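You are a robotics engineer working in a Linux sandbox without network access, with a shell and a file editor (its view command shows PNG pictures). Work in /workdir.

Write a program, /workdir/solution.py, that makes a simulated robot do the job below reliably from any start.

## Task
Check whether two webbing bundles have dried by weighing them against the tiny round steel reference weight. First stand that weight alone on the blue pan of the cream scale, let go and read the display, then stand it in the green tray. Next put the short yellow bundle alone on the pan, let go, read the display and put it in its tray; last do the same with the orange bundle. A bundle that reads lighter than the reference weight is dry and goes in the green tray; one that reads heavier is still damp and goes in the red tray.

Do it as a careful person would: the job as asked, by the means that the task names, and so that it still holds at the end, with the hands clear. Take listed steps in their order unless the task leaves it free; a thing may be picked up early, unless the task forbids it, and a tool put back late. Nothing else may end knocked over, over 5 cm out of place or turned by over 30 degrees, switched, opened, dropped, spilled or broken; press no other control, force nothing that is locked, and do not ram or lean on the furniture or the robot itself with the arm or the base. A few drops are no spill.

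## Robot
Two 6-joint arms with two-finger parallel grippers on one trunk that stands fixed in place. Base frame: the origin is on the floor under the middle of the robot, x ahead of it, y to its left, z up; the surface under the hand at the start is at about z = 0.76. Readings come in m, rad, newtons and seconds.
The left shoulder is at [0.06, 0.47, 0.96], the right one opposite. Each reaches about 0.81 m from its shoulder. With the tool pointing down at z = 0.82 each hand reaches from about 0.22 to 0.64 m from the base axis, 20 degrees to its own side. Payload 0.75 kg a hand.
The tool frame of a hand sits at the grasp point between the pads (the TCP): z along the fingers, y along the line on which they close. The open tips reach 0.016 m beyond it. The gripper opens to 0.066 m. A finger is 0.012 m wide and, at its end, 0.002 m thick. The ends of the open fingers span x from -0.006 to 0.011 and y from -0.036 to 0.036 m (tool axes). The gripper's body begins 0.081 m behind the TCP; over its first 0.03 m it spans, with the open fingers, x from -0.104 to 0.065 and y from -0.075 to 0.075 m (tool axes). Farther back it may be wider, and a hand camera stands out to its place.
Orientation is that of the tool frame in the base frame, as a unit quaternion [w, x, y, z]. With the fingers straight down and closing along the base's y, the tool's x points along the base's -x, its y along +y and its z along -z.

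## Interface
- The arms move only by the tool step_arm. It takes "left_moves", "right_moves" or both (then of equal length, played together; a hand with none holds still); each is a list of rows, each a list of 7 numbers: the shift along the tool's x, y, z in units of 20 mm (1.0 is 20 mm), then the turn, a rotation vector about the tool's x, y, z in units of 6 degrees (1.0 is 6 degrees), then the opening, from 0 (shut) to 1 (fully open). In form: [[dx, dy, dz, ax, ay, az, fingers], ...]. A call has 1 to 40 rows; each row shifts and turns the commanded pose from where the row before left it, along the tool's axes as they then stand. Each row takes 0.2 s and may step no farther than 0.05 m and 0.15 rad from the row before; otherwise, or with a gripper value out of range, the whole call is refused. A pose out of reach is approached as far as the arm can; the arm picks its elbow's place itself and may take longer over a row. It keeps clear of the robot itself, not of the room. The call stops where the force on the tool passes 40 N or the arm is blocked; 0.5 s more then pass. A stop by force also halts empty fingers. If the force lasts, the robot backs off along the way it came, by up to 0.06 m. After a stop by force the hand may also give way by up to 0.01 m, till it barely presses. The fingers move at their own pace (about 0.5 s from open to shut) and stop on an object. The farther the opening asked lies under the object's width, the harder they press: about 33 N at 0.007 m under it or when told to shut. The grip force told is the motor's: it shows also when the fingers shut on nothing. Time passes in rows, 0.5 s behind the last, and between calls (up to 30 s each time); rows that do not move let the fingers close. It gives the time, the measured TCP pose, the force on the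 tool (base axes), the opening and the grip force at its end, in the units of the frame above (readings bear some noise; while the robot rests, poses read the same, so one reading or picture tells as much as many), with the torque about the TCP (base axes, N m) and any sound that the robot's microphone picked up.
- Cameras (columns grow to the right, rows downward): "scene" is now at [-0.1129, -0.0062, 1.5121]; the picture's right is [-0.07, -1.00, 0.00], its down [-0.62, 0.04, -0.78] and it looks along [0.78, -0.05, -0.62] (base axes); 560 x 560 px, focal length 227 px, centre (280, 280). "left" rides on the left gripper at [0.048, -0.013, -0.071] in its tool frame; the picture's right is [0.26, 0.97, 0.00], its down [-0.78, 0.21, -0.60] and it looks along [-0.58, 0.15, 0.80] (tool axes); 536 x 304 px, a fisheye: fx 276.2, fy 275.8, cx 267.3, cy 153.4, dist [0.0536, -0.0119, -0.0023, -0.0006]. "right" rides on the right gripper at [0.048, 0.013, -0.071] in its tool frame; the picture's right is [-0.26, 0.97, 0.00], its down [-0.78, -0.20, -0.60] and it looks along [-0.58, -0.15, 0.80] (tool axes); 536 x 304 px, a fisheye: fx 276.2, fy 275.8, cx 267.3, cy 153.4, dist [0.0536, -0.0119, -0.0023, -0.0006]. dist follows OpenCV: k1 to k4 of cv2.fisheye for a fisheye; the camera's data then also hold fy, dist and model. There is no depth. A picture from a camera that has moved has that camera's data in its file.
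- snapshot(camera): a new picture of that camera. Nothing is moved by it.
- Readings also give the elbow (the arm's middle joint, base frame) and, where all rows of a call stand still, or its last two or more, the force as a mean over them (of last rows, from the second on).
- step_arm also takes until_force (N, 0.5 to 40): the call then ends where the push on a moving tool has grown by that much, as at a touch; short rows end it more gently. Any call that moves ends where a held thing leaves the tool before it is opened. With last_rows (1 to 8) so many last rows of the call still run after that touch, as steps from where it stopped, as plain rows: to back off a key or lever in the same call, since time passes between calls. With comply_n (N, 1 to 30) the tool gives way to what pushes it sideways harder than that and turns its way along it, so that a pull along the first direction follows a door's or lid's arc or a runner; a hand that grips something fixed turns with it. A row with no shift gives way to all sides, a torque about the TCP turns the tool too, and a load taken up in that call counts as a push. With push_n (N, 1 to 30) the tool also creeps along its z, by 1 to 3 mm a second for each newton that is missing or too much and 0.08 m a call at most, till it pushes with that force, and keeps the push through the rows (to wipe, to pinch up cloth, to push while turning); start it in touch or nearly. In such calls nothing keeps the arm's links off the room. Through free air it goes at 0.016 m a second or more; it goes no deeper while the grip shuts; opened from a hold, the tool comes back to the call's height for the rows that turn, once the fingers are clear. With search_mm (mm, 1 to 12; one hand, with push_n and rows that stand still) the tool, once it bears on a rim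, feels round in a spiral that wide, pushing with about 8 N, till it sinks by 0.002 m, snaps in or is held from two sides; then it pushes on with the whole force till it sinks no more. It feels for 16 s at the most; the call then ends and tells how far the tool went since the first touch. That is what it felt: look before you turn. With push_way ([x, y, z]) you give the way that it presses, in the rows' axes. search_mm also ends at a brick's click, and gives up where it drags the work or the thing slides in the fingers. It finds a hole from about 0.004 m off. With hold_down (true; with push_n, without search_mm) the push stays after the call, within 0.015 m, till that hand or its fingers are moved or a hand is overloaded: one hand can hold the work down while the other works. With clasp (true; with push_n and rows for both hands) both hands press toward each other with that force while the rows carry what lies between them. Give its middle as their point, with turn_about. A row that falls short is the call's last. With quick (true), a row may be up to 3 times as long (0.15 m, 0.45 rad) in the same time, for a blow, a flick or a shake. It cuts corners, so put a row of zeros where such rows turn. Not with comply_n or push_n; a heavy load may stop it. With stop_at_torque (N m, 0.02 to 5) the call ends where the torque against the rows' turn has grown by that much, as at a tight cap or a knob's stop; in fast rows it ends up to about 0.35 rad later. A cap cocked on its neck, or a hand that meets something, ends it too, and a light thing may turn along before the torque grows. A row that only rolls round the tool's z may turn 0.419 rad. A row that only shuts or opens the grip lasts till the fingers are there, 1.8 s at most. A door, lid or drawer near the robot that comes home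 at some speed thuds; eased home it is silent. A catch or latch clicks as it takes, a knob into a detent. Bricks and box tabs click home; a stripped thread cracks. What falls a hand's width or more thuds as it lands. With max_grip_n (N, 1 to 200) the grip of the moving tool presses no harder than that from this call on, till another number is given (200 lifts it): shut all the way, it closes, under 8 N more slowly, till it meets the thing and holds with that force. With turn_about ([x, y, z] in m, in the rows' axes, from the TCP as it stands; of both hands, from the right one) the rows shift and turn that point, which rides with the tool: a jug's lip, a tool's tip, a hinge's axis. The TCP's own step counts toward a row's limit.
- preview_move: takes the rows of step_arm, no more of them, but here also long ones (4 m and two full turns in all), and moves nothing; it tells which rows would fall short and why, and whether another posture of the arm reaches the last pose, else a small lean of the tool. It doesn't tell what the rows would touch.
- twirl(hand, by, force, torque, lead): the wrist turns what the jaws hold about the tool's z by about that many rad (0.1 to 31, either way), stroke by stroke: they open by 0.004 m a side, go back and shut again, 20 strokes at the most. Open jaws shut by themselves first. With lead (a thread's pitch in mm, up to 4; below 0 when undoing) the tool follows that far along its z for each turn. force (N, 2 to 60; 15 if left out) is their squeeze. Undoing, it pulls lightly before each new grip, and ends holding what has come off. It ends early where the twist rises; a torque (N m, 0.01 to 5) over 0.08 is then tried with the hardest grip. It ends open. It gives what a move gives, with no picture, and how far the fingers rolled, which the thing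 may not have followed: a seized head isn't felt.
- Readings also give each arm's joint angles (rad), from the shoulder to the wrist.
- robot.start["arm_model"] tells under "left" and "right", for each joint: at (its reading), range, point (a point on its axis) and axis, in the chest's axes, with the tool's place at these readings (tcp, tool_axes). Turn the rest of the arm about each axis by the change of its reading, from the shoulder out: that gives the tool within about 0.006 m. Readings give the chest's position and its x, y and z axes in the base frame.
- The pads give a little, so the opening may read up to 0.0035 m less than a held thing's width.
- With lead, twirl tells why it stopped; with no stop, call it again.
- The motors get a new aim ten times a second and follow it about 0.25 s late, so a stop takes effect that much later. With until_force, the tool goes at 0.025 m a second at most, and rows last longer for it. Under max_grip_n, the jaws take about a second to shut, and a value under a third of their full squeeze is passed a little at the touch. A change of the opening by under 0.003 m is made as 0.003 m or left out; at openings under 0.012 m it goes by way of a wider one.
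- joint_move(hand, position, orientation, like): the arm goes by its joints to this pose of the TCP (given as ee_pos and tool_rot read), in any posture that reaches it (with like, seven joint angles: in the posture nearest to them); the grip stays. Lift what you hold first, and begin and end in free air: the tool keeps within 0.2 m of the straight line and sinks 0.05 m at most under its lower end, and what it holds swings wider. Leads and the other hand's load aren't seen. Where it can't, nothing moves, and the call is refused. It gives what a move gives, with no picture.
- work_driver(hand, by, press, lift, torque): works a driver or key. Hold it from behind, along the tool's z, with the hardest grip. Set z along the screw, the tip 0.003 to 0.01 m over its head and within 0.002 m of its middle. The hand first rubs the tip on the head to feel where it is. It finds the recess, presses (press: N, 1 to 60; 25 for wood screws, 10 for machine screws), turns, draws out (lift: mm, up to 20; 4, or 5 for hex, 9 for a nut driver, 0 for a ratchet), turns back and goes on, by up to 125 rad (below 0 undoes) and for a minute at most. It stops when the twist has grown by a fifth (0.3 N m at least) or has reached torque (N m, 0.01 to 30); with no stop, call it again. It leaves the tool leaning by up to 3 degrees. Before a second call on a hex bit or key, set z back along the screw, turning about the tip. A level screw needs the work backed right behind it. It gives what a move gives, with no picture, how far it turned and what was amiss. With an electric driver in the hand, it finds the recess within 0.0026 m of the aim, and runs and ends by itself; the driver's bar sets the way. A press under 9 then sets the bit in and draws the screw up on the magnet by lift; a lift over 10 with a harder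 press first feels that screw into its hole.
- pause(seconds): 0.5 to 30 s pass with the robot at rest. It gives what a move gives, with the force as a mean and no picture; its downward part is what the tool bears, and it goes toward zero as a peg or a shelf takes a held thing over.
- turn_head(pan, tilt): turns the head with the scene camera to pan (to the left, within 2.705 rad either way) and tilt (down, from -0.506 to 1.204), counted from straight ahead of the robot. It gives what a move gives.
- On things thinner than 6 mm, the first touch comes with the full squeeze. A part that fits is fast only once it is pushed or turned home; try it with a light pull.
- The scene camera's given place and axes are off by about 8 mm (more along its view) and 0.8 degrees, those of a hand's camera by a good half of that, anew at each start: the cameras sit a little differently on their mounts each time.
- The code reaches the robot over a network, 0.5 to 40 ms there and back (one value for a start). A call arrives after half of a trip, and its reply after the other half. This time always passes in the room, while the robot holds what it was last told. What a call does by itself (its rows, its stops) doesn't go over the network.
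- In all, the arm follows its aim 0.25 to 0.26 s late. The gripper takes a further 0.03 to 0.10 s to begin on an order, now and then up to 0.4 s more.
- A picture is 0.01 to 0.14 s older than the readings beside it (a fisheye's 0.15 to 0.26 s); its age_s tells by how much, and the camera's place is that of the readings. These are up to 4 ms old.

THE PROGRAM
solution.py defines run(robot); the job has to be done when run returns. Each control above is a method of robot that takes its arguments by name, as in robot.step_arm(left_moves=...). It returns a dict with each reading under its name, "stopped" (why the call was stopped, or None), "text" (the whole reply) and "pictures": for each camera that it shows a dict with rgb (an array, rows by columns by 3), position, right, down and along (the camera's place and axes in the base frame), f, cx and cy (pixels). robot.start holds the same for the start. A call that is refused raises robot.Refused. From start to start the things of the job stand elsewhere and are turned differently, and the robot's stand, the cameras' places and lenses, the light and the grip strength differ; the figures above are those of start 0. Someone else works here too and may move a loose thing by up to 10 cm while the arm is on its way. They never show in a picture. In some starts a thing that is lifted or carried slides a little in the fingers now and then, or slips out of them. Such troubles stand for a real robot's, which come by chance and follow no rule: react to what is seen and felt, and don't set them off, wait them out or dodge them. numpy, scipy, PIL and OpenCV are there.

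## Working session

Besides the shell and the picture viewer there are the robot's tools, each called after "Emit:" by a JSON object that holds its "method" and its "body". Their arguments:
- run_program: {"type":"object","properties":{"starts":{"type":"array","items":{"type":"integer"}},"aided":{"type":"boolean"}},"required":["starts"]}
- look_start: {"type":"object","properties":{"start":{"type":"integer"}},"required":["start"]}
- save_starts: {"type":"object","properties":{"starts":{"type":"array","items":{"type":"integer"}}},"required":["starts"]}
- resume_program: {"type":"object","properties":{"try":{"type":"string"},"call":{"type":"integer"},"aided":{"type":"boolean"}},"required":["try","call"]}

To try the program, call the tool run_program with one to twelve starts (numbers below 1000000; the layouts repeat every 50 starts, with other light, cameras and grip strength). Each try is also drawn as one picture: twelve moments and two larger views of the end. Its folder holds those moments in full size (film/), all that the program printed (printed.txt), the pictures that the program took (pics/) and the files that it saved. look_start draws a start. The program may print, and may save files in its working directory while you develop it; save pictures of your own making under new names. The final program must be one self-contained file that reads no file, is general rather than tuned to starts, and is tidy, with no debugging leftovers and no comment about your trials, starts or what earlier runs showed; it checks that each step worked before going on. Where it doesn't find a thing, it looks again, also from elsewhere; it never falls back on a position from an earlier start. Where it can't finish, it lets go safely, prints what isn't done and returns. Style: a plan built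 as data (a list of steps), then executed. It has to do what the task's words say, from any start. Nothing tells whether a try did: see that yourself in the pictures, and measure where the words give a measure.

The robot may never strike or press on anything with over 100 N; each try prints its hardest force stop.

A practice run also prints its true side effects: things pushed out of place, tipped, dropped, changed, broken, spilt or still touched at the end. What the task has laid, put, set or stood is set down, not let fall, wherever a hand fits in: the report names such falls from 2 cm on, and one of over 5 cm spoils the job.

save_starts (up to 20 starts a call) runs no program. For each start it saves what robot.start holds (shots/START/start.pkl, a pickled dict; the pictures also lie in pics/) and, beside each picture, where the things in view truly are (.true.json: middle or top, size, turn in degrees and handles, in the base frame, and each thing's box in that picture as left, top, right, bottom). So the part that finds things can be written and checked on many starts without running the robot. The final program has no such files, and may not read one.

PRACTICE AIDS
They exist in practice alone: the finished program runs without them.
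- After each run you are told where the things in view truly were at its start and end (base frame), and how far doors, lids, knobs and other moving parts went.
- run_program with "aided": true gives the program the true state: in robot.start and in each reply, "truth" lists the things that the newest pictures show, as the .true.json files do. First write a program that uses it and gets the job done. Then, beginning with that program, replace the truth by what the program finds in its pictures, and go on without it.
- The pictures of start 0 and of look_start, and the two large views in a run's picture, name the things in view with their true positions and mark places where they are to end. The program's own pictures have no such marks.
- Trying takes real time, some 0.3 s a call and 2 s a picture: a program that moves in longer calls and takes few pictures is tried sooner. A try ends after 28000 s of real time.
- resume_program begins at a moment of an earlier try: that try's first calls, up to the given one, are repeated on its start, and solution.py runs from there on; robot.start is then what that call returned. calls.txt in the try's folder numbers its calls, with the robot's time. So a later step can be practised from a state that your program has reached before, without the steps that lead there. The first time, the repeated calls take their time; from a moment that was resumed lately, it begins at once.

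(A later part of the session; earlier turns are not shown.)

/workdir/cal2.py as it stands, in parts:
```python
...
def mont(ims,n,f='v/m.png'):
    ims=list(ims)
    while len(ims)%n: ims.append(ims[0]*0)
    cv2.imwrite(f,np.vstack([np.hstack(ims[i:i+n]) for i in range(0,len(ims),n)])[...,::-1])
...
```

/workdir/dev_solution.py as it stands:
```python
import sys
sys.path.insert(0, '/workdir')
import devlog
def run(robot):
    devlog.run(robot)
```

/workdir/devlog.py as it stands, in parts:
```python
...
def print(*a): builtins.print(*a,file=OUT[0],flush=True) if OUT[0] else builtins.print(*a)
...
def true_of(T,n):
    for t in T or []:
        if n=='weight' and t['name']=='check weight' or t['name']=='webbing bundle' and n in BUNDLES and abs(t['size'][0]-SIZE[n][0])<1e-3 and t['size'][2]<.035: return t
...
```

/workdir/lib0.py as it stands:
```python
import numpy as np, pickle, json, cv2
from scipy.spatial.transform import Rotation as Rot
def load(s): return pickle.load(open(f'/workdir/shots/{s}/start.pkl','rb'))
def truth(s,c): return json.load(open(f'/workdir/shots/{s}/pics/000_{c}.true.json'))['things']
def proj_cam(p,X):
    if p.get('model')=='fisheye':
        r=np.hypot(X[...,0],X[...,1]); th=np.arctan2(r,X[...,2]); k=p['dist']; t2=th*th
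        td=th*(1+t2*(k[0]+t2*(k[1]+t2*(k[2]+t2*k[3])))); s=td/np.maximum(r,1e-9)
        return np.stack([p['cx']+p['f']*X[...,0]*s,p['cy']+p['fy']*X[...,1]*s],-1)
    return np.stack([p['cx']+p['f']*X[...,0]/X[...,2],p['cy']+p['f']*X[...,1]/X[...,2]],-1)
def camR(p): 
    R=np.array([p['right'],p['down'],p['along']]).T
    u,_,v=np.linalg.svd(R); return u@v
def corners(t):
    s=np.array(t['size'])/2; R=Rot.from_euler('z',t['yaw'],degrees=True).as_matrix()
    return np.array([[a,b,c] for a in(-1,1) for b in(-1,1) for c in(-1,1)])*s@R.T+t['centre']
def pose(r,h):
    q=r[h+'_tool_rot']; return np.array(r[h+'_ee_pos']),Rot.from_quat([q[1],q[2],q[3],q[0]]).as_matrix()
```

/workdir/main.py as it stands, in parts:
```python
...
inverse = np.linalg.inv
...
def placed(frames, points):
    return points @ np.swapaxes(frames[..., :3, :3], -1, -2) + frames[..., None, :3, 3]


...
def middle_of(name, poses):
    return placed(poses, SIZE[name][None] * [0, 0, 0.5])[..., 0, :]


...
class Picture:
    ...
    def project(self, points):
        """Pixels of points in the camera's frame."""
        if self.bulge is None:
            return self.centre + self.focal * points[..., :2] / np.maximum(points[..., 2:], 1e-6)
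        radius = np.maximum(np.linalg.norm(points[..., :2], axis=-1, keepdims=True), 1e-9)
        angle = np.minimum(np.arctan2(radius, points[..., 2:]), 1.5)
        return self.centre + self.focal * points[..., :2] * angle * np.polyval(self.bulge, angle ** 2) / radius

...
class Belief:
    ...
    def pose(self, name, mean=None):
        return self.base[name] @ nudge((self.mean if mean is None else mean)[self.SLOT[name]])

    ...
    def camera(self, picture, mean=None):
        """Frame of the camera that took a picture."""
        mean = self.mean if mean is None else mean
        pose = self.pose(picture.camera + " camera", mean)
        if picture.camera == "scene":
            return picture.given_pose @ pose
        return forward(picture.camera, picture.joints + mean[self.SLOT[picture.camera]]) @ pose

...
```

Emit:
{"method": "run_program", "body": {"starts": [1006,1007,1008,1010]}}

```text
start 1006: the program ran to its end; ended at 497 s after 309 calls; force stops 0; side effects: none; picture: runs/013_start1006/film.png
truly, at the start (base frame, m): check weight middle [0.335, -0.476, 0.78], turned -60.0 degrees; counting scale pan top [0.58, 0.043, 0.864], turned -90.0 degrees; green pass tray top [0.45, -0.28, 0.764], turned 90.0 degrees; webbing bundle middle [0.449, -0.46, 0.772], turned -10.0 degrees; webbing bundle middle [0.351, 0.361, 0.775], turned 81.0 degrees; red reject tray top [0.52, 0.33, 0.764], turned 90.0 degrees; counting scale tare button middle [0.383, -0.047, 0.829], slid to -0.0 (shut 0.0, open 0.004); pass tray middle [0.45, -0.28, 0.79], turned 90.0 degrees; counting scale middle [0.525, 0.043, 0.812], turned -90.0 degrees; webbing bundle middle [0.679, -0.28, 0.864], turned 92.0 degrees
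truly, at the end (base frame, m): check weight middle [0.455, -0.191, 0.784], turned -44.0 degrees; counting scale pan top [0.58, 0.043, 0.864], turned -90.0 degrees; green pass tray top [0.452, -0.279, 0.764], turned 90.0 degrees; webbing bundle middle [0.469, -0.305, 0.776], turned -44.0 degrees; webbing bundle middle [0.534, 0.314, 0.779], turned -93.0 degrees; red reject tray top [0.521, 0.33, 0.764], turned 90.0 degrees; pass tray middle [0.452, -0.279, 0.79], turned 90.0 degrees; reject tray middle [0.521, 0.33, 0.79], turned 90.0 degrees
truly, parts that move: counting scale tare button slides from 0 (shut) to 4 (open) mm: -0 at the start, -0 to -0 on the way, -0 at the end
weight: set down, scale
weight: reads 100 g
setback: weight is not seen where it was
setback: weight is not seen where it was
setback: weight is not seen where it was
weight: set down, green
yellow: set down, scale
yellow: reads 72 g
yellow: set down, green
orange: set down, scale
orange: reads 160 g
orange: set down, red
Done: weight in the green tray, yellow in the green tray, orange in the red tray

start 1007: the program ran to its end; ended at 443 s after 261 calls; force stops 0; side effects: none; picture: runs/013_start1007/film.png
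truly, at the start (base frame, m): check weight middle [0.321, -0.494, 0.78], turned 172.0 degrees; counting scale pan top [0.58, 0.042, 0.864], turned -90.0 degrees; green pass tray top [0.45, -0.28, 0.764], turned 90.0 degrees; webbing bundle middle [0.47, -0.493, 0.772], turned -70.0 degrees; webbing bundle middle [0.35, 0.32, 0.775], turned 90.0 degrees; red reject tray top [0.52, 0.33, 0.764], turned 90.0 degrees; counting scale tare button middle [0.383, -0.048, 0.829], slid to -0.0 (shut 0.0, open 0.004); counting scale middle [0.525, 0.042, 0.812], turned -90.0 degrees; pass tray middle [0.45, -0.28, 0.79], turned 90.0 degrees; reject tray middle [0.52, 0.33, 0.79], turned 90.0 degrees; webbing bundle middle [0.679, -0.28, 0.864], turned 92.0 degrees
truly, at the end (base frame, m): check weight middle [0.454, -0.202, 0.784], turned -157.0 degrees; counting scale pan top [0.58, 0.043, 0.864], turned -90.0 degrees; green pass tray top [0.453, -0.277, 0.764], turned 90.0 degrees; webbing bundle middle [0.474, -0.317, 0.776], turned 149.0 degrees; webbing bundle middle [0.535, 0.324, 0.779], turned -91.0 degrees; red reject tray top [0.521, 0.33, 0.764], turned 90.0 degrees; pass tray middle [0.453, -0.277, 0.79], turned 90.0 degrees; reject tray middle [0.521, 0.33, 0.79], turned 90.0 degrees
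truly, parts that move: counting scale tare button slides from 0 (shut) to 4 (open) mm: -0 at the start, -0 to -0 on the way, -0 at the end
weight: set down, scale
weight: reads 100 g
weight: set down, green
yellow: set down, scale
yellow: reads 72 g
yellow: set down, green
orange: set down, scale
orange: reads 160 g
orange: set down, red
Done: weight in the green tray, yellow in the green tray, orange in the red tray

start 1008: the program ran to its end; ended at 434 s after 265 calls; force stops 0; side effects: none; picture: runs/013_start1008/film.png
truly, at the start (base frame, m): check weight middle [0.355, -0.472, 0.78], turned -60.0 degrees; counting scale pan top [0.58, 0.043, 0.864], turned -90.0 degrees; green pass tray top [0.45, -0.28, 0.764], turned 90.0 degrees; webbing bundle middle [0.475, -0.455, 0.772], turned 170.0 degrees; webbing bundle middle [0.35, 0.32, 0.775], turned 90.0 degrees; red reject tray top [0.52, 0.33, 0.764], turned 90.0 degrees; counting scale tare button middle [0.383, -0.047, 0.829], slid to -0.0 (shut 0.0, open 0.004); counting scale middle [0.525, 0.043, 0.812], turned -90.0 degrees; pass tray middle [0.45, -0.28, 0.79], turned 90.0 degrees; reject tray middle [0.52, 0.33, 0.79], turned 90.0 degrees; webbing bundle middle [0.679, -0.28, 0.864], turned 92.0 degrees
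truly, at the end (base frame, m): check weight middle [0.454, -0.201, 0.784], turned -29.0 degrees; counting scale pan top [0.58, 0.043, 0.864], turned -90.0 degrees; green pass tray top [0.454, -0.277, 0.764], turned 90.0 degrees; webbing bundle middle [0.464, -0.301, 0.776], turned 137.0 degrees; webbing bundle middle [0.535, 0.324, 0.779], turned 92.0 degrees; red reject tray top [0.521, 0.33, 0.764], turned 90.0 degrees; pass tray middle [0.454, -0.277, 0.79], turned 90.0 degrees; reject tray middle [0.521, 0.33, 0.79], turned 90.0 degrees
truly, parts that move: counting scale tare button slides from 0 (shut) to 4 (open) mm: -0 at the start, -0 to -0 on the way, -0 at the end
weight: set down, scale
weight: reads 100 g
weight: set down, green
yellow: set down, scale
yellow: reads 72 g
yellow: set down, green
setback: orange is not seen where it was
orange: set down, scale
orange: reads 160 g
orange: set down, red
Done: weight in the green tray, yellow in the green tray, orange in the red tray

start 1010: the program ran to its end; ended at 956 s after 514 calls; force stops 0; side effects: none; picture: runs/013_start1010/film.png
truly, at the start (base frame, m): check weight middle [0.368, -0.468, 0.78], turned 126.0 degrees; counting scale pan top [0.58, 0.043, 0.864], turned -90.0 degrees; green pass tray top [0.45, -0.28, 0.764], turned 90.0 degrees; webbing bundle middle [0.493, -0.5, 0.772], turned 93.0 degrees; webbing bundle middle [0.352, 0.334, 0.775], turned -95.0 degrees; red reject tray top [0.52, 0.33, 0.764], turned 90.0 degrees; counting scale tare button middle [0.383, -0.047, 0.829], slid to -0.0 (shut 0.0, open 0.004); counting scale middle [0.525, 0.043, 0.812], turned -90.0 degrees; pass tray middle [0.45, -0.28, 0.79], turned 90.0 degrees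; reject tray middle [0.52, 0.33, 0.79], turned 90.0 degrees; webbing bundle middle [0.679, -0.28, 0.864], turned 92.0 degrees
truly, at the end (base frame, m): check weight middle [0.468, -0.208, 0.784], turned 170.0 degrees; counting scale pan top [0.58, 0.043, 0.864], turned -90.0 degrees; green pass tray top [0.451, -0.279, 0.764], turned 90.0 degrees; webbing bundle middle [0.437, -0.268, 0.776], turned 133.0 degrees; webbing bundle middle [0.538, 0.374, 0.81], turned 94.0 degrees; red reject tray top [0.524, 0.332, 0.764], turned 90.0 degrees; pass tray middle [0.451, -0.279, 0.79], turned 90.0 degrees; reject tray middle [0.524, 0.332, 0.79], turned 90.0 degrees
truly, parts that move: counting scale tare button slides from 0 (shut) to 4 (open) mm: -0 at the start, -0 to -0 on the way, -0 at the end
weight: set down, scale
weight: reads 100 g
weight: set down, green
setback: the right hand met something on its way down
yellow: set down, scale
setback: yellow is not seen where it was
setback: yellow is not seen where it was
yellow: set down, scale
yellow: reads 72 g
yellow: set down, green
orange: set down, scale
orange: reads 160 g
setback: the left hand met something on its way down
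orange: set down, red
Done: weight in the green tray, yellow in the green tray, orange in the red tray
```

```bash
cd /workdir && cp solution.py fallback1.py && cp dev_solution.py solution.py && ls runs/013_start1010 runs/013_start1010/pics | head -30; tail -75 runs/013_start1010/calls.txt | cut -c1-150 | head -60
```

```text
runs/013_start1010:
calls.txt
film
film.png
pics
printed.txt
solution.py

runs/013_start1010/pics:
000_left.json
000_left.png
000_right.json
000_right.png
000_scene.json
000_scene.png
006_scene.json
006_scene.png
008_left.json
008_left.png
012_right.json
012_right.png
017_scene.json
017_scene.png
019_right.json
019_right.png
022_right.json
022_right.png
024_right.json
024_right.png
027_right.json
440 787.1 s snapshot
441 792.5 s step_arm
442 792.5 s snapshot
443 797.3 s step_arm
444 797.3 s snapshot
445 800.7 s step_arm
446 800.7 s snapshot
447 806.5 s step_arm
448 806.5 s snapshot
449 812.8 s step_arm
450 812.8 s snapshot
451 817.5 s step_arm
452 823.2 s step_arm
453 823.2 s snapshot
454 827.0 s step_arm
455 827.0 s snapshot
456 830.6 s step_arm
457 830.6 s snapshot
458 834.5 s step_arm
459 834.5 s snapshot
460 837.7 s step_arm
461 837.7 s snapshot
462 841.1 s step_arm
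463 841.1 s snapshot
464 843.9 s step_arm
465 843.9 s snapshot
466 847.5 s step_arm
467 847.5 s snapshot
468 850.7 s step_arm
469 850.7 s snapshot
470 854.4 s step_arm
471 854.4 s snapshot
472 857.6 s step_arm
473 857.6 s snapshot
474 861.8 s step_arm
475 865.9 s step_arm
476 865.9 s snapshot
477 871.4 s step_arm
478 871.4 s snapshot
479 876.4 s step_arm
480 876.5 s snapshot
481 882.3 s step_arm
482 882.3 s snapshot
483 887.6 s step_arm
484 888.8 s turn_head
485 889.8 s pause
486 889.8 s snapshot
487 895.0 s step_arm
488 895.0 s snapshot
489 902.7 s step_arm
490 902.7 s snapshot
491 909.4 s step_arm
492 910.6 s turn_head
493 911.6 s pause
494 911.6 s snapshot
495 916.2 s step_arm
496 916.2 s snapshot
497 921.4 s step_arm
498 921.4 s snapshot
499 926.9 s step_arm
```

View /workdir/runs/013_start1010/film.png

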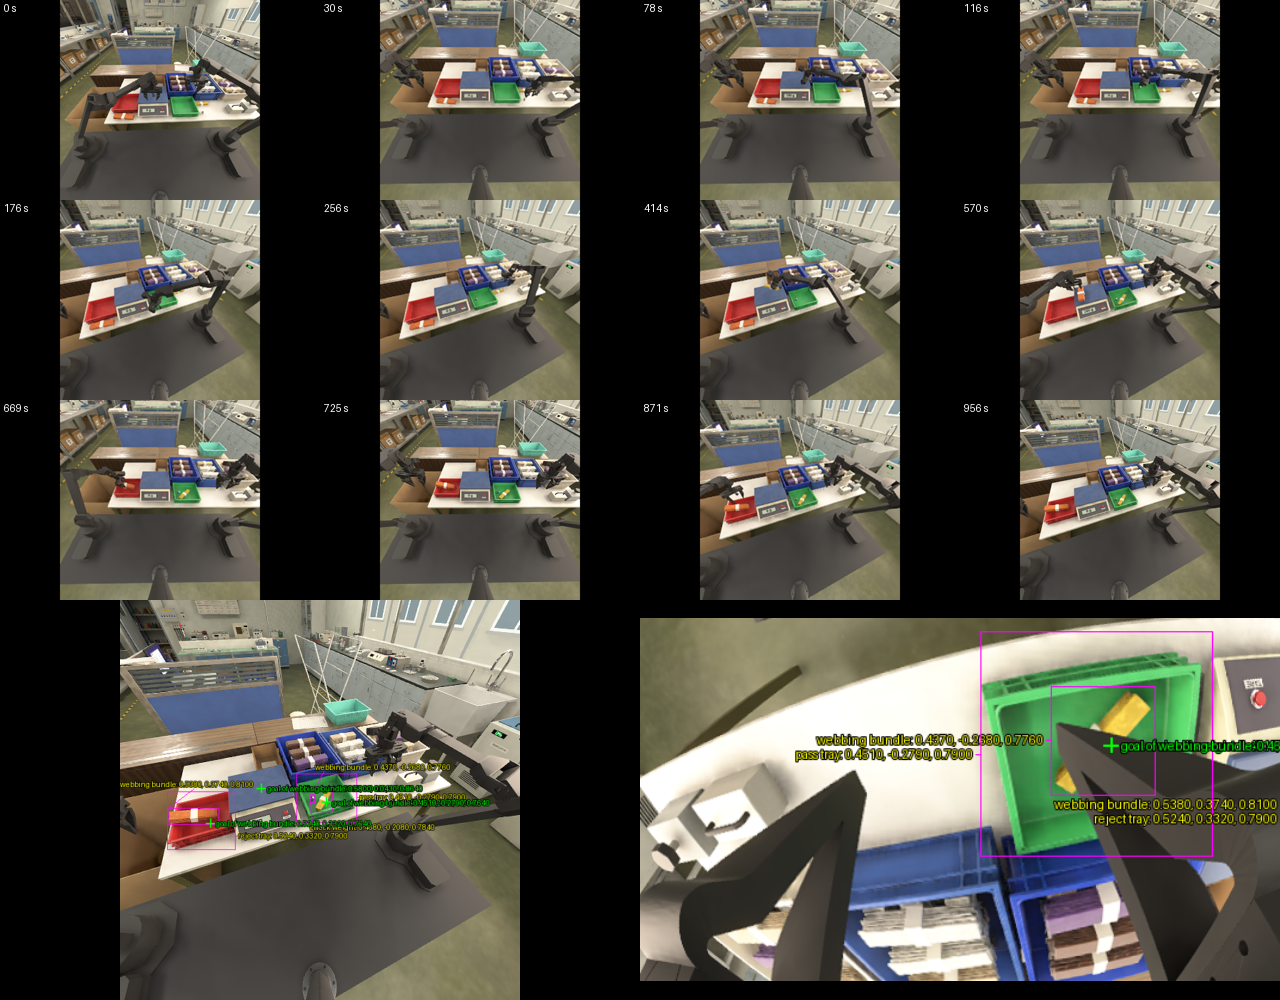

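Emit:
{"method": "run_program", "body": {"starts": [1010,1006], "aided": true}}

```text
start 1010: the program ran to its end; ended at 467 s after 284 calls; force stops 0; side effects: none; picture: runs/014_start1010/film.png
truly, at the start (base frame, m): check weight middle [0.368, -0.468, 0.78], turned 126.0 degrees; counting scale pan top [0.58, 0.043, 0.864], turned -90.0 degrees; green pass tray top [0.45, -0.28, 0.764], turned 90.0 degrees; webbing bundle middle [0.493, -0.5, 0.772], turned 93.0 degrees; webbing bundle middle [0.352, 0.334, 0.775], turned -95.0 degrees; red reject tray top [0.52, 0.33, 0.764], turned 90.0 degrees; counting scale tare button middle [0.383, -0.047, 0.829], slid to -0.0 (shut 0.0, open 0.004); counting scale middle [0.525, 0.043, 0.812], turned -90.0 degrees; pass tray middle [0.45, -0.28, 0.79], turned 90.0 degrees; reject tray middle [0.52, 0.33, 0.79], turned 90.0 degrees; webbing bundle middle [0.679, -0.28, 0.864], turned 92.0 degrees
truly, at the end (base frame, m): check weight middle [0.48, -0.201, 0.784], turned 141.0 degrees; counting scale pan top [0.58, 0.043, 0.864], turned -90.0 degrees; green pass tray top [0.453, -0.278, 0.764], turned 90.0 degrees; webbing bundle middle [0.454, -0.322, 0.776], turned -16.0 degrees; webbing bundle middle [0.537, 0.335, 0.779], turned 91.0 degrees; red reject tray top [0.52, 0.33, 0.764], turned 90.0 degrees; pass tray middle [0.453, -0.278, 0.79], turned 90.0 degrees; reject tray middle [0.52, 0.33, 0.79], turned 90.0 degrees
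truly, parts that move: counting scale tare button slides from 0 (shut) to 4 (open) mm: -0 at the start, -0 to -0 on the way, -0 at the end
weight: set down, scale
weight: reads 100 g
weight: set down, green
setback: the right hand met something on its way down
yellow: set down, scale
yellow: reads 72 g
setback: yellow is not seen where it was
yellow: set down, green
orange: set down, scale
orange: reads 160 g
orange: set down, red
Done: weight in the green tray, yellow in the green tray, orange in the red tray
calls 284 pictures 81 time 466.8

start 1006: the program ran to its end; ended at 451 s after 279 calls; force stops 0; side effects: none; picture: runs/014_start1006/film.png
truly, at the start (base frame, m): check weight middle [0.335, -0.476, 0.78], turned -60.0 degrees; counting scale pan top [0.58, 0.043, 0.864], turned -90.0 degrees; green pass tray top [0.45, -0.28, 0.764], turned 90.0 degrees; webbing bundle middle [0.449, -0.46, 0.772], turned -10.0 degrees; webbing bundle middle [0.351, 0.361, 0.775], turned 81.0 degrees; red reject tray top [0.52, 0.33, 0.764], turned 90.0 degrees; counting scale tare button middle [0.383, -0.047, 0.829], slid to -0.0 (shut 0.0, open 0.004); pass tray middle [0.45, -0.28, 0.79], turned 90.0 degrees; counting scale middle [0.525, 0.043, 0.812], turned -90.0 degrees; webbing bundle middle [0.679, -0.28, 0.864], turned 92.0 degrees
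truly, at the end (base frame, m): check weight middle [0.469, -0.203, 0.784], turned -28.0 degrees; counting scale pan top [0.58, 0.043, 0.864], turned -90.0 degrees; green pass tray top [0.453, -0.278, 0.764], turned 90.0 degrees; webbing bundle middle [0.438, -0.264, 0.776], turned 135.0 degrees; webbing bundle middle [0.538, 0.328, 0.779], turned -90.0 degrees; red reject tray top [0.52, 0.33, 0.764], turned 90.0 degrees; pass tray middle [0.453, -0.278, 0.79], turned 90.0 degrees; reject tray middle [0.52, 0.33, 0.79], turned 90.0 degrees
truly, parts that move: counting scale tare button slides from 0 (shut) to 4 (open) mm: -0 at the start, -0 to -0 on the way, -0 at the end
weight: set down, scale
weight: reads 100 g
weight: set down, green
yellow: set down, scale
yellow: reads 72 g
yellow: set down, green
orange: set down, scale
orange: reads 160 g
orange: set down, red
Done: weight in the green tray, yellow in the green tray, orange in the red tray
calls 279 pictures 77 time 451.3
```

```bash
cd /workdir && awk '$2>615 && $2<730' runs/013_start1010/calls.txt | awk '{printf "%s:%s:%s ", $1,$2,substr($4,1,4)}'; echo; ls runs/013_start1010/pics | grep png | awk -F_ '$1>355 && $1<425' | tr '\n' ' '; cat mont.py | head -20; grep -n -B12 -A6 "setback" runs/014_start1010/dev.txt | cut -c1-200
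```

```text
353:615.4:step 354:616.5:step 355:617.6:step 356:618.8:step 357:619.9:step 358:621.0:step 359:621.9:step 360:623.8:step 361:626.2:step 362:626.2:snap 363:632.2:step 364:633.5:turn 365:634.5:paus 366:634.5:snap 367:639.6:step 368:639.6:snap 369:641.0:paus 370:641.0:snap 371:644.3:step 372:644.3:snap 373:647.3:step 374:647.3:snap 375:649.3:step 376:649.3:snap 377:651.1:step 378:652.8:step 379:654.7:step 380:657.2:step 381:657.2:snap 382:662.7:step 383:662.7:snap 384:666.4:step 385:667.5:step 386:668.6:step 387:669.5:step 388:671.5:step 389:673.8:step 390:673.8:snap 391:680.6:step 392:681.6:turn 393:682.6:paus 394:682.6:snap 395:686.6:step 396:686.6:snap 397:692.0:step 398:692.1:snap 399:693.8:paus 400:693.8:snap 401:698.6:step 402:699.6:turn 403:700.6:paus 404:700.6:snap 405:705.0:step 406:705.0:snap 407:710.8:step 408:710.8:snap 409:716.7:step 410:716.7:snap 411:723.1:step 412:724.1:turn 413:725.1:paus 414:725.1:snap 415:729.9:step 416:729.9:snap 
358_left.png 361_left.png 363_left.png 365_left.png 367_left.png 369_left.png 372_left.png 374_left.png 376_left.png 381_left.png 384_left.png 389_left.png 391_left.png 406_left.png 411_scene.png 413_left.png 415_left.png 417_left.png 419_left.png 421_left.png import pickle,cv2,numpy as np,sys
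def load(s): return pickle.load(open(f'shots/{s}/start.pkl','rb'))
ims=[]
for s in [0,1,2,5]:
    p=load(s)['pictures']['scene']
    # crop around table
    def pr(P):
        d=np.array(P)-p['position']; z=d@p['along']; return p['cx']+p['f']*(d@p['right'])/z,p['cy']+p['f']*(d@p['down'])/z
    u,v=pr([0.5,-0.1,0.8])
    h=int(p['f']*0.42); w=int(p['f']*0.85)
    im=p['rgb'][max(0,int(v)-h):int(v)+h,max(0,int(u)-w):int(u)+w]
    ims.append(cv2.resize(im,(1000,494),interpolation=cv2.INTER_CUBIC))
M=np.vstack([np.hstack(ims[:2]),np.hstack(ims[2:])])
cv2.imwrite('v/m.png',M[...,::-1])
ims=[]
for s in [0,1,2,5,12,33]:
    p=load(s)['pictures']
    ims.append(np.hstack([p['left']['rgb'],p['right']['rgb']]))
M=np.hstack([np.vstack(ims[:3]),np.vstack(ims[3:])])
cv2.imwrite('v/m2.png',M[...,::-1])
70- #98 r trav [ 0.27 -0.42  1.08] h-0 t0 r0 err [-1.2 2.7 -1.0] rot [-0.5 0.1 -0.1] F[0.4 1.7 -3.6] op66.0
71- #102 r trav [ 0.381 -0.49   0.929] h-0 t10 r0 err [1.4 1.6 3.9] rot [-0.4 -0.9 -0.1] F[5.3 0.3 4.9] op66.0
72- #103   look29 yellow ok change [494.7 -491.9 766.9] [-1.3 -1.1 92.8] true-err [-7.4 8.9 0.5] z0.772 -0.1 [('y', 0.065, 0.36, False), ('y', 0.065, 0.9, True)] 0.6s
73- #104 r trav [ 0.403 -0.476  0.886] h-0 t10 r0 err [0.7 0.8 4.0] rot [-0.2 -0.5 0.2] F[-2.3 -1.1 1.5] op66.0
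74- #105   look30 yellow ok change [0.1 -1.2 -0.4] [-0.1 0.1 0.1] true-err [-7.8 8.9 0.5] z0.772 -0.1 [('y', 0.016, 0.9, True)] 0.2s
75- #107   look31 yellow ok change [-0.0 0.1 0.0] [0.1 0.0 -0.0] true-err [-7.6 9.0 0.5] z0.772 -0.1 [('y', 0.016, 0.89, True)] 0.3s
76- grip yellow right [ 0.486 -0.505  0.786] h93 t40 r-0 op64 gap12 off-14 C1.0 ('scale', (), False)
77- #108 r trav [ 0.487 -0.53   0.856] h93 t40 r-0 err [0.1 1.6 0.0] rot [0.3 -0.3 -0.4] F[-2.8 0.9 3.3] op66.0
78- #110   look32 yellow ok change [1.2 -5.8 5.2] [0.6 -0.2 -0.4] true-err [3.7 7.3 0.3] z0.772 -0.8 [('y', 0.016, 0.9, True)] 0.2s
79- #111 r move [ 0.497 -0.507  0.826] h92 t40 r-0 err [2.0 -3.5 4.9] rot [1.2 0.1 -0.4] F[-12.4 0.4 8.9] op66.0
80- #112   look33 yellow ok change [-0.1 -0.2 -0.7] [0.1 -0.1 0.3] true-err [3.2 7.3 0.4] z0.772 -0.7 [('y', 0.016, 0.89, True)] 0.2s
81- #113 r move [ 0.497 -0.507  0.811] h92 t40 r-0 err [6.1 -4.4 17.5] rot [1.9 0.6 -3.1] F[-21.0 1.2 22.7] op66.0
82:>> setback: the right hand met something on its way down
83- #114 r move [ 0.503 -0.511  0.908] h96 t39 r-3 err [0.4 0.4 1.0] rot [0.3 0.1 -0.1] F[-1.7 0.8 -8.6] op66.0
84- grip yellow right [ 0.494 -0.515  0.79 ] h98 t30 r-9 op66 gap12 off-22 C2.1 ('scale', (), False)
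85- #116 r trav [ 0.481 -0.575  0.886] h90 t10 r0 err [2.1 0.3 0.8] rot [0.1 -0.2 0.0] F[9.6 -2.6 0.4] op66.0
86- #118   look34 yellow ok change [-2.8 2.3 3.1] [0.2 0.6 0.2] true-err [2.4 7.3 0.4] z0.772 -0.7 [('y', 0.016, 0.9, True)] 0.2s
87- #120   look35 yellow ok change [-0.5 0.1 0.6] [-0.1 0.1 -0.0] true-err [2.4 7.3 0.4] z0.772 -0.7 [('y', 0.016, 0.89, True)] 0.2s
88- grip yellow right [ 0.494 -0.515  0.79 ] h97 t30 r-9 op66 gap12 off-22 C2.1 ('scale', (), False)
--
109- #158   look42 scale ok change [-4.3 6.9 -8.7] [0.0 0.2 0.6]   0.7s
110- #160   look43 scale ok change [0.8 1.2 -0.5] [0.2 -0.1 0.2]   0.7s
111->> yellow: reads 72 g
112- grip yellow right [0.509 0.017 0.892] h93 t40 r-5 op66 gap12 off-4 C2.1 ('green', (), False)
113- #161 r trav [ 0.47  -0.072  0.974] h75 t20 r0 err [0.6 1.6 -2.5] rot [0.0 0.2 0.2] F[3.5 3.1 -1.7] op65.8
114- #162   look44 yellow ok change [-3.0 -5.0 6.0] [-0.5 -0.5 -1.0] true-err [-6.5 7.9 0.5] z0.876 0.2 [('y', 0.016, 0.84, True)] 0.3s
115- #164   look45 yellow ok change [-0.7 0.3 0.3] [-0.2 0.0 0.0] true-err [-6.8 7.5 0.5] z0.876 0.1 [('y', 0.016, 0.84, True)] 0.2s
116- grip yellow right [0.507 0.008 0.894] h93 t30 r-9 op66 gap12 off-12 C2.0 ('green', (), False)
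117- #165 r trav [ 0.508 -0.017  0.966] h93 t30 r-9 err [-1.4 -0.3 6.1] rot [0.2 -0.2 0.1] F[-8.9 -7.2 -1.7] op65.8
118- #166   look46 yellow ok change [-0.3 2.0 2.6] [0.2 0.0 0.2] true-err [-7.0 7.3 0.5] z0.876 0.3 [('y', 0.016, 0.89, True)] 0.2s
119- #167 r move [0.507 0.008 0.936] h93 t30 r-9 err [-1.4 2.4 3.5] rot [0.4 -0.3 -0.1] F[-17.4 -16.9 -1.4] op65.8
120- #168   look47 yellow FAIL change [0.0 0.0 0.0] [0.0 -0.0 0.0] true-err [36.0 58.3 0.5] z0.876 1.3 [('y', 0.016, 0.11, True)] 0.1s
121:>> setback: yellow is not seen where it was
122- #169 r move [0.505 0.01  0.979] h94 t30 r-9 err [-2.4 -1.8 -2.0] rot [0.0 -0.1 -0.0] F[-3.6 -3.7 -9.6] op65.8
123- grip yellow right [0.509 0.016 0.892] h92 t40 r-5 op66 gap12 off-4 C2.5 ('green', (), False)
124- #171 r trav [ 0.469 -0.073  0.974] h75 t20 r0 err [0.9 1.7 -4.9] rot [-0.5 0.1 0.0] F[13.3 12.5 1.4] op65.8
125- #172   look48 yellow ok change [-54.7 39.0 2.8] [-0.3 -0.1 -1.5] true-err [-5.9 4.4 0.5] z0.876 -0.2 [('y', 0.016, 0.06, True), ('y', 0.065, 0.88, True)] 0.5s
126- #174   look49 yellow ok change [0.2 -0.1 -0.1] [-0.0 0.1 0.0] true-err [-5.8 4.8 0.5] z0.876 -0.2 [('y', 0.016, 0.88, True)] 0.2s
127- grip yellow right [ 0.467 -0.034  0.892] h88 t20 r-5 op66 gap12 off-1 C0.5 ('green', (), False)
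```

```bash
cd /workdir && awk '$2>540 && $2<622' runs/013_start1010/calls.txt | awk '{printf "%s:%s:%s ", $1,$2,substr($4,1,4)}'; echo; python - <<'E'
import glob,cv2,numpy as np,json,os
fs=sorted(glob.glob('runs/013_start1010/pics/*.png'))
print([os.path.basename(f)[:-4] for f in fs if int(os.path.basename(f)[:3])>270])
print(json.load(open(fs[-1][:-4]+'.json')).keys())
E
```

```text
307:540.9:step 308:542.1:step 309:543.2:step 310:544.3:step 311:545.4:step 312:546.5:step 313:547.4:step 314:549.4:step 315:551.7:step 316:551.7:snap 317:555.9:step 318:557.4:paus 319:557.4:snap 320:559.8:paus 321:559.8:snap 322:564.0:step 323:564.1:snap 324:565.4:paus 325:565.4:snap 326:566.8:paus 327:566.8:snap 328:569.9:step 329:569.9:snap 330:572.9:step 331:572.9:snap 332:574.9:step 333:574.9:snap 334:576.7:step 335:578.5:step 336:580.4:step 337:582.7:step 338:582.7:snap 339:591.6:step 340:592.3:step 341:592.3:snap 342:596.2:step 343:600.0:step 344:600.7:join 345:600.7:snap 346:606.0:step 347:606.0:snap 348:609.6:step 349:611.0:step 350:612.1:step 351:613.2:step 352:614.3:step 353:615.4:step 354:616.5:step 355:617.6:step 356:618.8:step 357:619.9:step 358:621.0:step 359:621.9:step 
['284_right', '289_right', '291_right', '293_right', '295_right', '297_right', '299_right', '302_right', '307_right', '310_right', '323_right', '326_left', '328_left', '331_left', '333_left', '335_left', '340_left', '342_left', '358_left', '361_left', '363_left', '365_left', '367_left', '369_left', '372_left', '374_left', '376_left', '381_left', '384_left', '389_left', '391_left', '406_left', '411_scene', '413_left', '415_left', '417_left', '419_left', '421_left', '426_left', '428_left', '436_left', '440_scene', '442_left', '444_left', '446_left', '450_scene', '452_left', '454_left', '456_left', '460_scene',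 '462_left', '466_scene', '468_left', '470_left', '472_left', '474_left', '476_left', '478_left', '480_left', '482_left', '485_left', '487_left', '489_left', '491_left', '493_left', '495_left', '497_left', '501_right', '503_right', '505_right', '507_right', '509_right', '511_right', '513_right', '515_right', '517_right', '519_right', '521_right', '524_left', '527_left', '529_left', '531_left', '535_scene', '537_left', '539_left', '543_scene', '545_left', '547_left', '549_left', '551_left', '553_left', '556_right', '558_right', '560_right', '562_right']
dict_keys(['position', 'right', 'down', 'along', 'f', 'cx', 'cy', 'fy', 'dist', 'model', 'age_s'])
```

```bash
cd /workdir && python - <<'E'
import glob,cv2,numpy as np,json,os
d='runs/013_start1010/pics/'
ims=[]
for n in ['008_left','381_left','384_left','426_left','428_left','436_left']:
    im=cv2.imread(d+n+'.png'); cv2.putText(im,n,(4,20),0,.7,(0,0,255),2); ims.append(im)
    print(n,np.round(json.load(open(d+n+'.json'))['position'],3))
cv2.imwrite('v/m.png',np.vstack([np.hstack(ims[k:k+2]) for k in (0,2,4)]))
E
```

```text
008_left [0.357 0.359 1.012]
381_left [0.503 0.12  0.969]
384_left [0.516 0.446 0.928]
426_left [0.522 0.155 0.958]
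428_left [0.518 0.447 0.918]
436_left [0.519 0.444 0.899]
```

View /workdir/v/m.png

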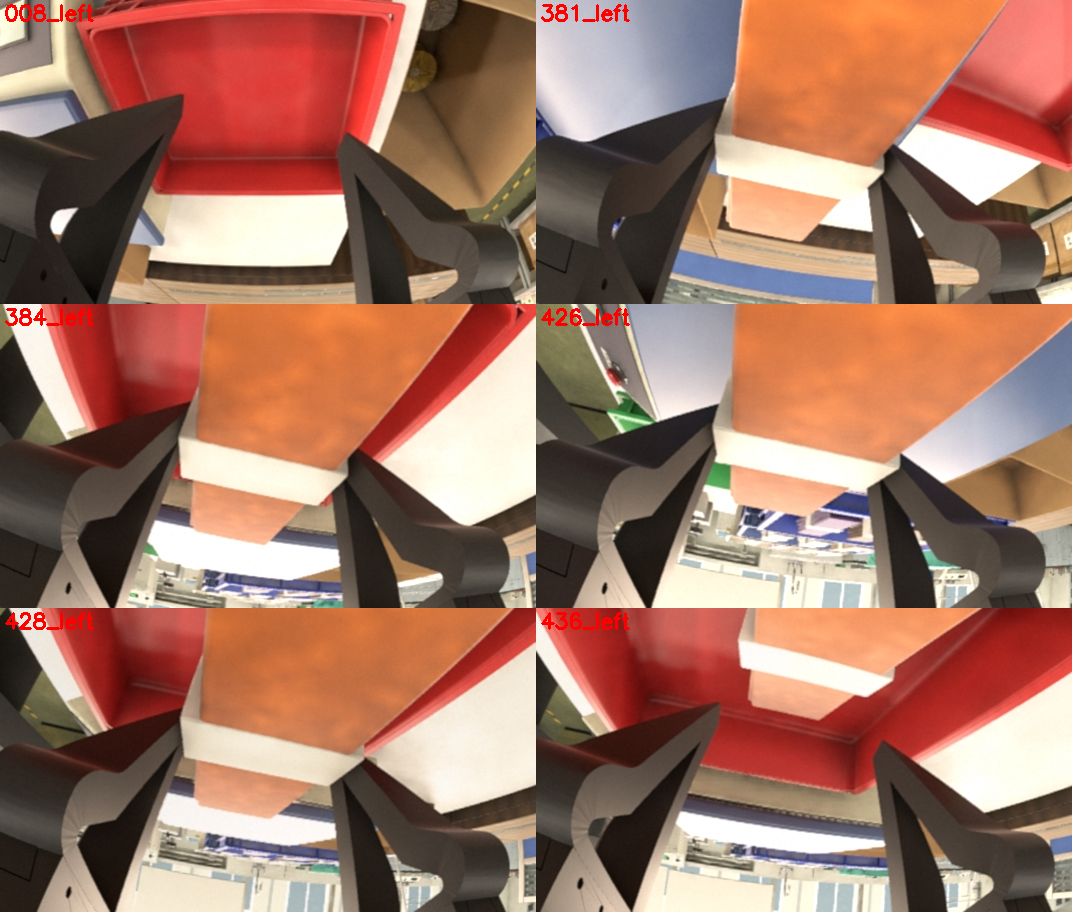

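```bash
cd /workdir && grep survey runs/014_start1010/dev.txt; grep -h survey runs/01[12]*/dev.txt | sed 's/.*} //' | cut -c1-200; tail -32 runs/014_start1010/dev.txt | cut -c1-190; cat cal2.py | head -40; python - <<'E'
import pickle,main
L=pickle.load(open('runs/014_start1010/log.pkl','rb'))
for t in L[0]['truth']: print(t)
E
```

```text
 survey {'yellow': '[247.2 -78.6]', 'orange': '[357.5 337.5]', 'green': '[455.3 -275.9]', 'red': '[524.1 338.6]', 'scale': '[530.2 46.3]'} [('[240.0 -1129.0]', '[760.0 -729.0]'), ('[581.6 -751.1]', '[754.0 -141.2]')]
[('[240.0 -1091.3]', '[760.0 -691.3]'), ('[582.7 -680.7]', '[756.5 -96.6]')]
[('[240.0 -1127.2]', '[760.0 -727.2]'), ('[560.9 -768.4]', '[755.6 -136.4]')]
[('[240.0 -1130.1]', '[760.0 -730.1]'), ('[566.8 -768.0]', '[756.8 -141.0]')]
[('[240.0 -1130.0]', '[760.0 -730.0]'), ('[562.3 -773.5]', '[758.1 -143.2]')]
[('[240.0 -1173.6]', '[760.0 -773.6]'), ('[567.9 -776.4]', '[757.9 -194.6]')]
[('[240.0 -1092.0]', '[760.0 -692.0]'), ('[581.4 -678.0]', '[759.6 -97.3]')]
[('[240.0 -1130.1]', '[760.0 -730.1]'), ('[566.8 -768.0]', '[756.8 -141.0]')]
[('[240.0 -1175.6]', '[760.0 -775.6]'), ('[570.7 -776.7]', '[758.3 -196.1]')]
[('[240.0 -1134.5]', '[760.0 -734.5]'), ('[556.8 -734.9]', '[755.8 -146.3]')]
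[('[240.0 -1177.2]', '[760.0 -777.2]'), ('[539.8 -776.3]', '[757.9 -195.1]')]
[('[240.0 -1085.9]', '[760.0 -685.9]'), ('[562.1 -688.7]', '[753.5 -90.6]')]
[('[240.0 -1143.0]', '[760.0 -743.0]'), ('[570.3 -764.6]', '[756.5 -154.3]')]
 grip orange left [0.586 0.127 0.891] h-3 t30 r0 op66 gap3 off8 C2.2 ('red', (), False)
 #242 l trav [0.561 0.128 0.966] h-3 t30 r0 err [-3.0 0.9 8.0] rot [0.4 -0.1 -0.0] F[-9.7 7.2 -2.6] op65.8
 #243   look68 orange ok change [0.8 3.0 2.0] [0.3 -0.2 -0.3] true-err [1.4 17.6 0.1] z0.879 0.0 [('o', 0.016, 0.95, True)] 0.2s
 #244 l move [0.586 0.127 0.936] h-3 t30 r0 err [0.3 -0.7 4.0] rot [0.4 -0.4 0.2] F[-22.6 18.8 -4.3] op65.8
 #245   look69 orange ok change [1.8 0.3 0.5] [-0.0 -0.3 -0.2] true-err [1.5 17.6 0.1] z0.879 -0.0 [('o', 0.016, 0.97, True)] 0.2s
 #246 l move [0.586 0.127 0.921] h-3 t30 r0 err [-1.3 0.8 0.5] rot [0.1 0.2 0.3] F[4.0 -4.4 6.8] op65.8
 #247   look70 orange ok change [-0.2 0.0 -1.1] [-0.1 0.2 0.0] true-err [1.5 17.5 0.1] z0.879 -0.1 [('o', 0.016, 0.94, True)] 0.3s
 #248 l move [0.586 0.127 0.905] h-3 t30 r0 err [-0.4 0.1 0.8] rot [0.1 0.0 -0.1] F[3.5 -4.4 6.5] op65.8
 #249 l move [0.586 0.127 0.891] h-3 t30 r0 err [0.0 -0.8 1.2] rot [0.1 -0.1 -0.1] F[4.1 -3.1 6.2] op65.8
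 #251 l move [0.586 0.127 0.922] h-3 t30 r-0 err [-1.7 0.8 -5.1] rot [-0.0 0.5 0.0] F[-2.7 0.6 -11.1] op55.7
 #252   look71 orange ok change [0.3 -0.0 0.3] [-0.3 0.8 -0.7] true-err [2.2 18.4 0.2] z0.904 -0.8 [('o', 0.016, 0.94, True)] 0.4s
 #254 l trav [0.532 0.339 0.886] h-89 t31 r0 err [0.1 0.5 0.7] rot [0.2 0.5 0.4] F[4.7 -0.2 4.2] op55.7
 #255   look72 orange ok change [0.1 -0.0 0.0] [-0.1 0.2 -0.3] true-err [-2.2 11.3 0.5] z0.875 -1.5 [('o', 0.016, 0.98, True)] 0.4s
 #256 l move [0.532 0.34  0.811] h-89 t31 r0 err [-0.8 0.7 -0.8] rot [0.1 -0.1 -0.0] F[4.5 -0.1 3.6] op55.7
 #263 touch err 0.8 F[1.2 1.1 -2.5]
 #263 let go [0.534 0.34  0.792] h-89 t31 r0 thing [0.534 0.347 0.765] tilt 0.3
 #265 l move [0.534 0.34  0.832] h-89 t31 r1 err [1.9 1.0 3.1] rot [-0.4 0.4 0.1] F[-2.1 -0.3 -9.7] op65.8
 #266   look73 orange ok change [0.8 -0.5 0.9] [0.1 -0.5 0.5] true-err [-2.1 10.5 0.2] z0.779 -0.4 [('o', 0.016, 0.94, True)] 0.3s
>> orange: set down, red
 #267 l trav [0.27 0.42 1.08] h-0 t0 r0 err [1.0 -1.4 3.1] rot [-0.0 -0.4 0.2] F[9.3 -1.9 4.5] op65.8
 #271 l trav [0.437 0.35  0.914] h-15 t10 r0 err [-0.1 0.1 6.5] rot [-0.1 -0.4 -0.2] F[-4.2 2.0 1.8] op65.8
 #272   look75 orange ok change [3.4 -3.2 -3.2] [-0.3 -0.5 -0.2] true-err [-0.6 14.6 0.3] z0.779 -0.1 [('o', 0.016, 0.92, True)] 0.3s
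 #274   look76 orange ok change [-0.3 -0.4 0.2] [0.1 0.1 -0.1] true-err [-0.5 15.0 0.4] z0.779 -0.1 [('o', 0.016, 0.91, True)] 0.3s
 #275 l trav [0.27 0.42 1.08] h-0 t0 r0 err [1.1 -1.3 2.1] rot [0.0 -0.2 0.4] F[4.0 -2.7 -1.0] op65.8
 #276 r trav [ 0.38  -0.345  0.891] h30 t10 r0 err [2.1 0.1 5.4] rot [0.1 -0.5 0.2] F[-0.8 -1.0 3.3] op65.3
 #277   look77 yellow ok change [-2.5 -1.4 -1.9] [-1.1 0.1 0.9] true-err [5.2 9.2 0.9] z0.776 1.5 [('y', 0.016, 0.86, True)] 0.3s
 #279   look78 yellow ok change [0.0 -0.0 0.1] [-0.0 -0.0 -0.3] true-err [5.3 9.3 0.9] z0.776 1.2 [('y', 0.016, 0.87, True)] 0.3s
 #280 r trav [ 0.456 -0.212  0.864] h45 t10 r0 err [0.4 -2.4 5.4] rot [0.3 -0.4 0.1] F[-13.1 -7.8 -1.2] op65.3
 #281   look79 weight ok change [2.6 2.4 -1.0] [0.1 -0.1 0.0] true-err [3.2 7.7 0.1] z0.784 [('y', 0.016, 0.96, True), (0.02, 0.71)] 0.2s
 #283   look80 weight ok change [-0.3 -0.3 -0.1] [-0.0 -0.0 -0.0] true-err [3.0 7.5 0.1] z0.784 [('y', 0.016, 0.95, True), (0.02, 0.72)] 0.2s
 #284 r trav [ 0.27 -0.42  1.08] h-0 t0 r0 err [2.0 -0.5 -0.1] rot [0.0 -0.3 0.1] F[7.5 1.9 2.7] op65.3
>> Done: weight in the green tray, yellow in the green tray, orange in the red tray
from main import *
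import main
from lib0 import load,truth,pose
import pickle
from dev import find
np.set_printoptions(suppress=True,precision=4,linewidth=200)
def mkpic(e):
    if e['cam']=='scene': return Picture('scene',e['pic'])
    h=e['cam']; return Picture(h,e['pic'],joints_for(h,frame(*pose(e['r'],h))),e['r'][h+'_opening'])
def base(D):
    b=Belief(); st=D['start']; T=st['truth']
    for h in HANDS: b.reset(h+' camera',inverse(frame(*pose(st,h)))@Picture(h,st['pictures'][h]).given_pose,[.004,.004,.005,.006,.006,.006])
    for n,tn in (('green','green pass tray'),('red','red reject tray')):
        t=find(T,tn)['top']; b.reset(n,shift(t[0],t[1],.76),[3e-4]*6)
    t=find(T,'counting scale pan')['top']; b.reset('scale',shift(t[0]-.055,t[1],.76),[3e-4]*6)
    for n,L in (('yellow',.154),('orange',.19)):
        t=find(T,'webbing bundle',L); b.reset(n,shift(*t['centre'][:2],.76)@turn('z',np.radians(t['yaw'])),[3e-4]*5+[.006])
    t=find(T,'check weight'); b.reset('weight',shift(*t['centre'][:2],.76),[3e-4]*6)
    for h in HANDS:
        for e in D['log']:
            if e['kind']=='snap' and e['cam']==h and e['h']==h and e['r'][h+'_opening']>.065:
                r=see_fingers(b,mkpic(e)); print(h,e['tag'],None if r is None else r.mean[r.SLOT[h+' camera']]*1000)
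                if r: b=r; break
    return b
def draw(b,p,names,im=None,z=2):
    im=cv2.resize(p.rgb,None,fx=z,fy=z,interpolation=cv2.INTER_CUBIC)
    for n in names:
        if n!='fingers' and not b.knows(n): continue
        V=b.view(p,n)
        if n=='fingers': P=FINGERS.points
        elif n=='weight': P=WEIGHT_RIMS.moved(facing(V)).points
        elif n=='scale': P=np.vstack([SCALE_TOP.points,SCALE_FRONT.points])
        else: C=CORNERS[n]; P=np.vstack([np.linspace(C[i],C[j],25) for i,j in BOX_EDGES])
        Q=placed(V,P)
        for u,v in p.project(Q[Q[:,2]>0.01]):
            if abs(u)<2000 and abs(v)<2000: cv2.circle(im,(int((u+.5)*z),int((v+.5)*z)),1,(255,0,255),-1)
    return im
def mont(ims,n,f='v/m.png'):
    ims=list(ims)
    while len(ims)%n: ims.append(ims[0]*0)
{'name': 'check weight', 'centre': [0.368, -0.468, 0.78], 'size': [0.024, 0.024, 0.04], 'yaw': 126.0, 'tilt': 0, 'foot_top_z': [0.76, 0.8]}
{'name': 'counting scale pan', 'top': [0.58, 0.043, 0.864], 'size': [0.26, 0.22], 'yaw': -90.0}
{'name': 'green pass tray', 'top': [0.45, -0.28, 0.764], 'size': [0.204, 0.184], 'yaw': 90.0}
{'name': 'webbing bundle', 'centre': [0.493, -0.5, 0.772], 'size': [0.154, 0.04, 0.025], 'yaw': 93.0, 'tilt': 0, 'foot_top_z': [0.76, 0.785]}
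{'name': 'webbing bundle', 'centre': [0.352, 0.334, 0.775], 'size': [0.19, 0.06, 0.03], 'yaw': -95.0, 'tilt': 0, 'foot_top_z': [0.76, 0.79]}
{'name': 'red reject tray', 'top': [0.52, 0.33, 0.764], 'size': [0.204, 0.184], 'yaw': 90.0}
{'name': 'pass tray', 'centre': [0.45, -0.28, 0.79], 'size': [0.244, 0.224, 0.06], 'yaw': 90.0, 'tilt': 0, 'foot_top_z': [0.76, 0.82]}
{'name': 'reject tray', 'centre': [0.52, 0.33, 0.79], 'size': [0.244, 0.224, 0.06], 'yaw': 90.0, 'tilt': 0, 'foot_top_z': [0.76, 0.82]}
```

```bash
cd /workdir && cat > t_crate.py <<'E'
from cal2 import *
import glob,sys
from devlog import true_of
ims=[]
for a in sys.argv[1:]:
    run,i=a.split(':'); L=pickle.load(open(sorted(glob.glob(f'runs/*{run}'))[-1]+'/log.pkl','rb')); e=L[int(i)]; p=e['p']; b=e['b']
    t=true_of(e['truth'],'yellow'); off=middle_of('yellow',b.pose('yellow'))-t['centre']; off[2]=0
    z=2; im=cv2.resize(p.rgb,None,fx=z,fy=z,interpolation=cv2.INTER_CUBIC); C=inverse(b.camera(p))
    for x,h,c in ((.56,.76,(255,0,0)),(.58,.76,(255,0,255)),(.56,.88,(0,255,0)),(.58,.88,(0,255,255))):
        P=placed(C,np.c_[np.full(50,x),np.linspace(-.8,-.3,50),np.full(50,h)]+off)
        for u,v in p.project(P[P[:,2]>0]): cv2.circle(im,(int((u+.5)*z),int((v+.5)*z)),2,c,-1)
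    print(b.camera(p)[:3,3]); ims.append(im)
mont(ims,1)
E
python t_crate.py 014_start1010:29 014_start1010:35
```

```text
[ 0.315 -0.475  0.993]
[ 0.469 -0.638  0.944]
```

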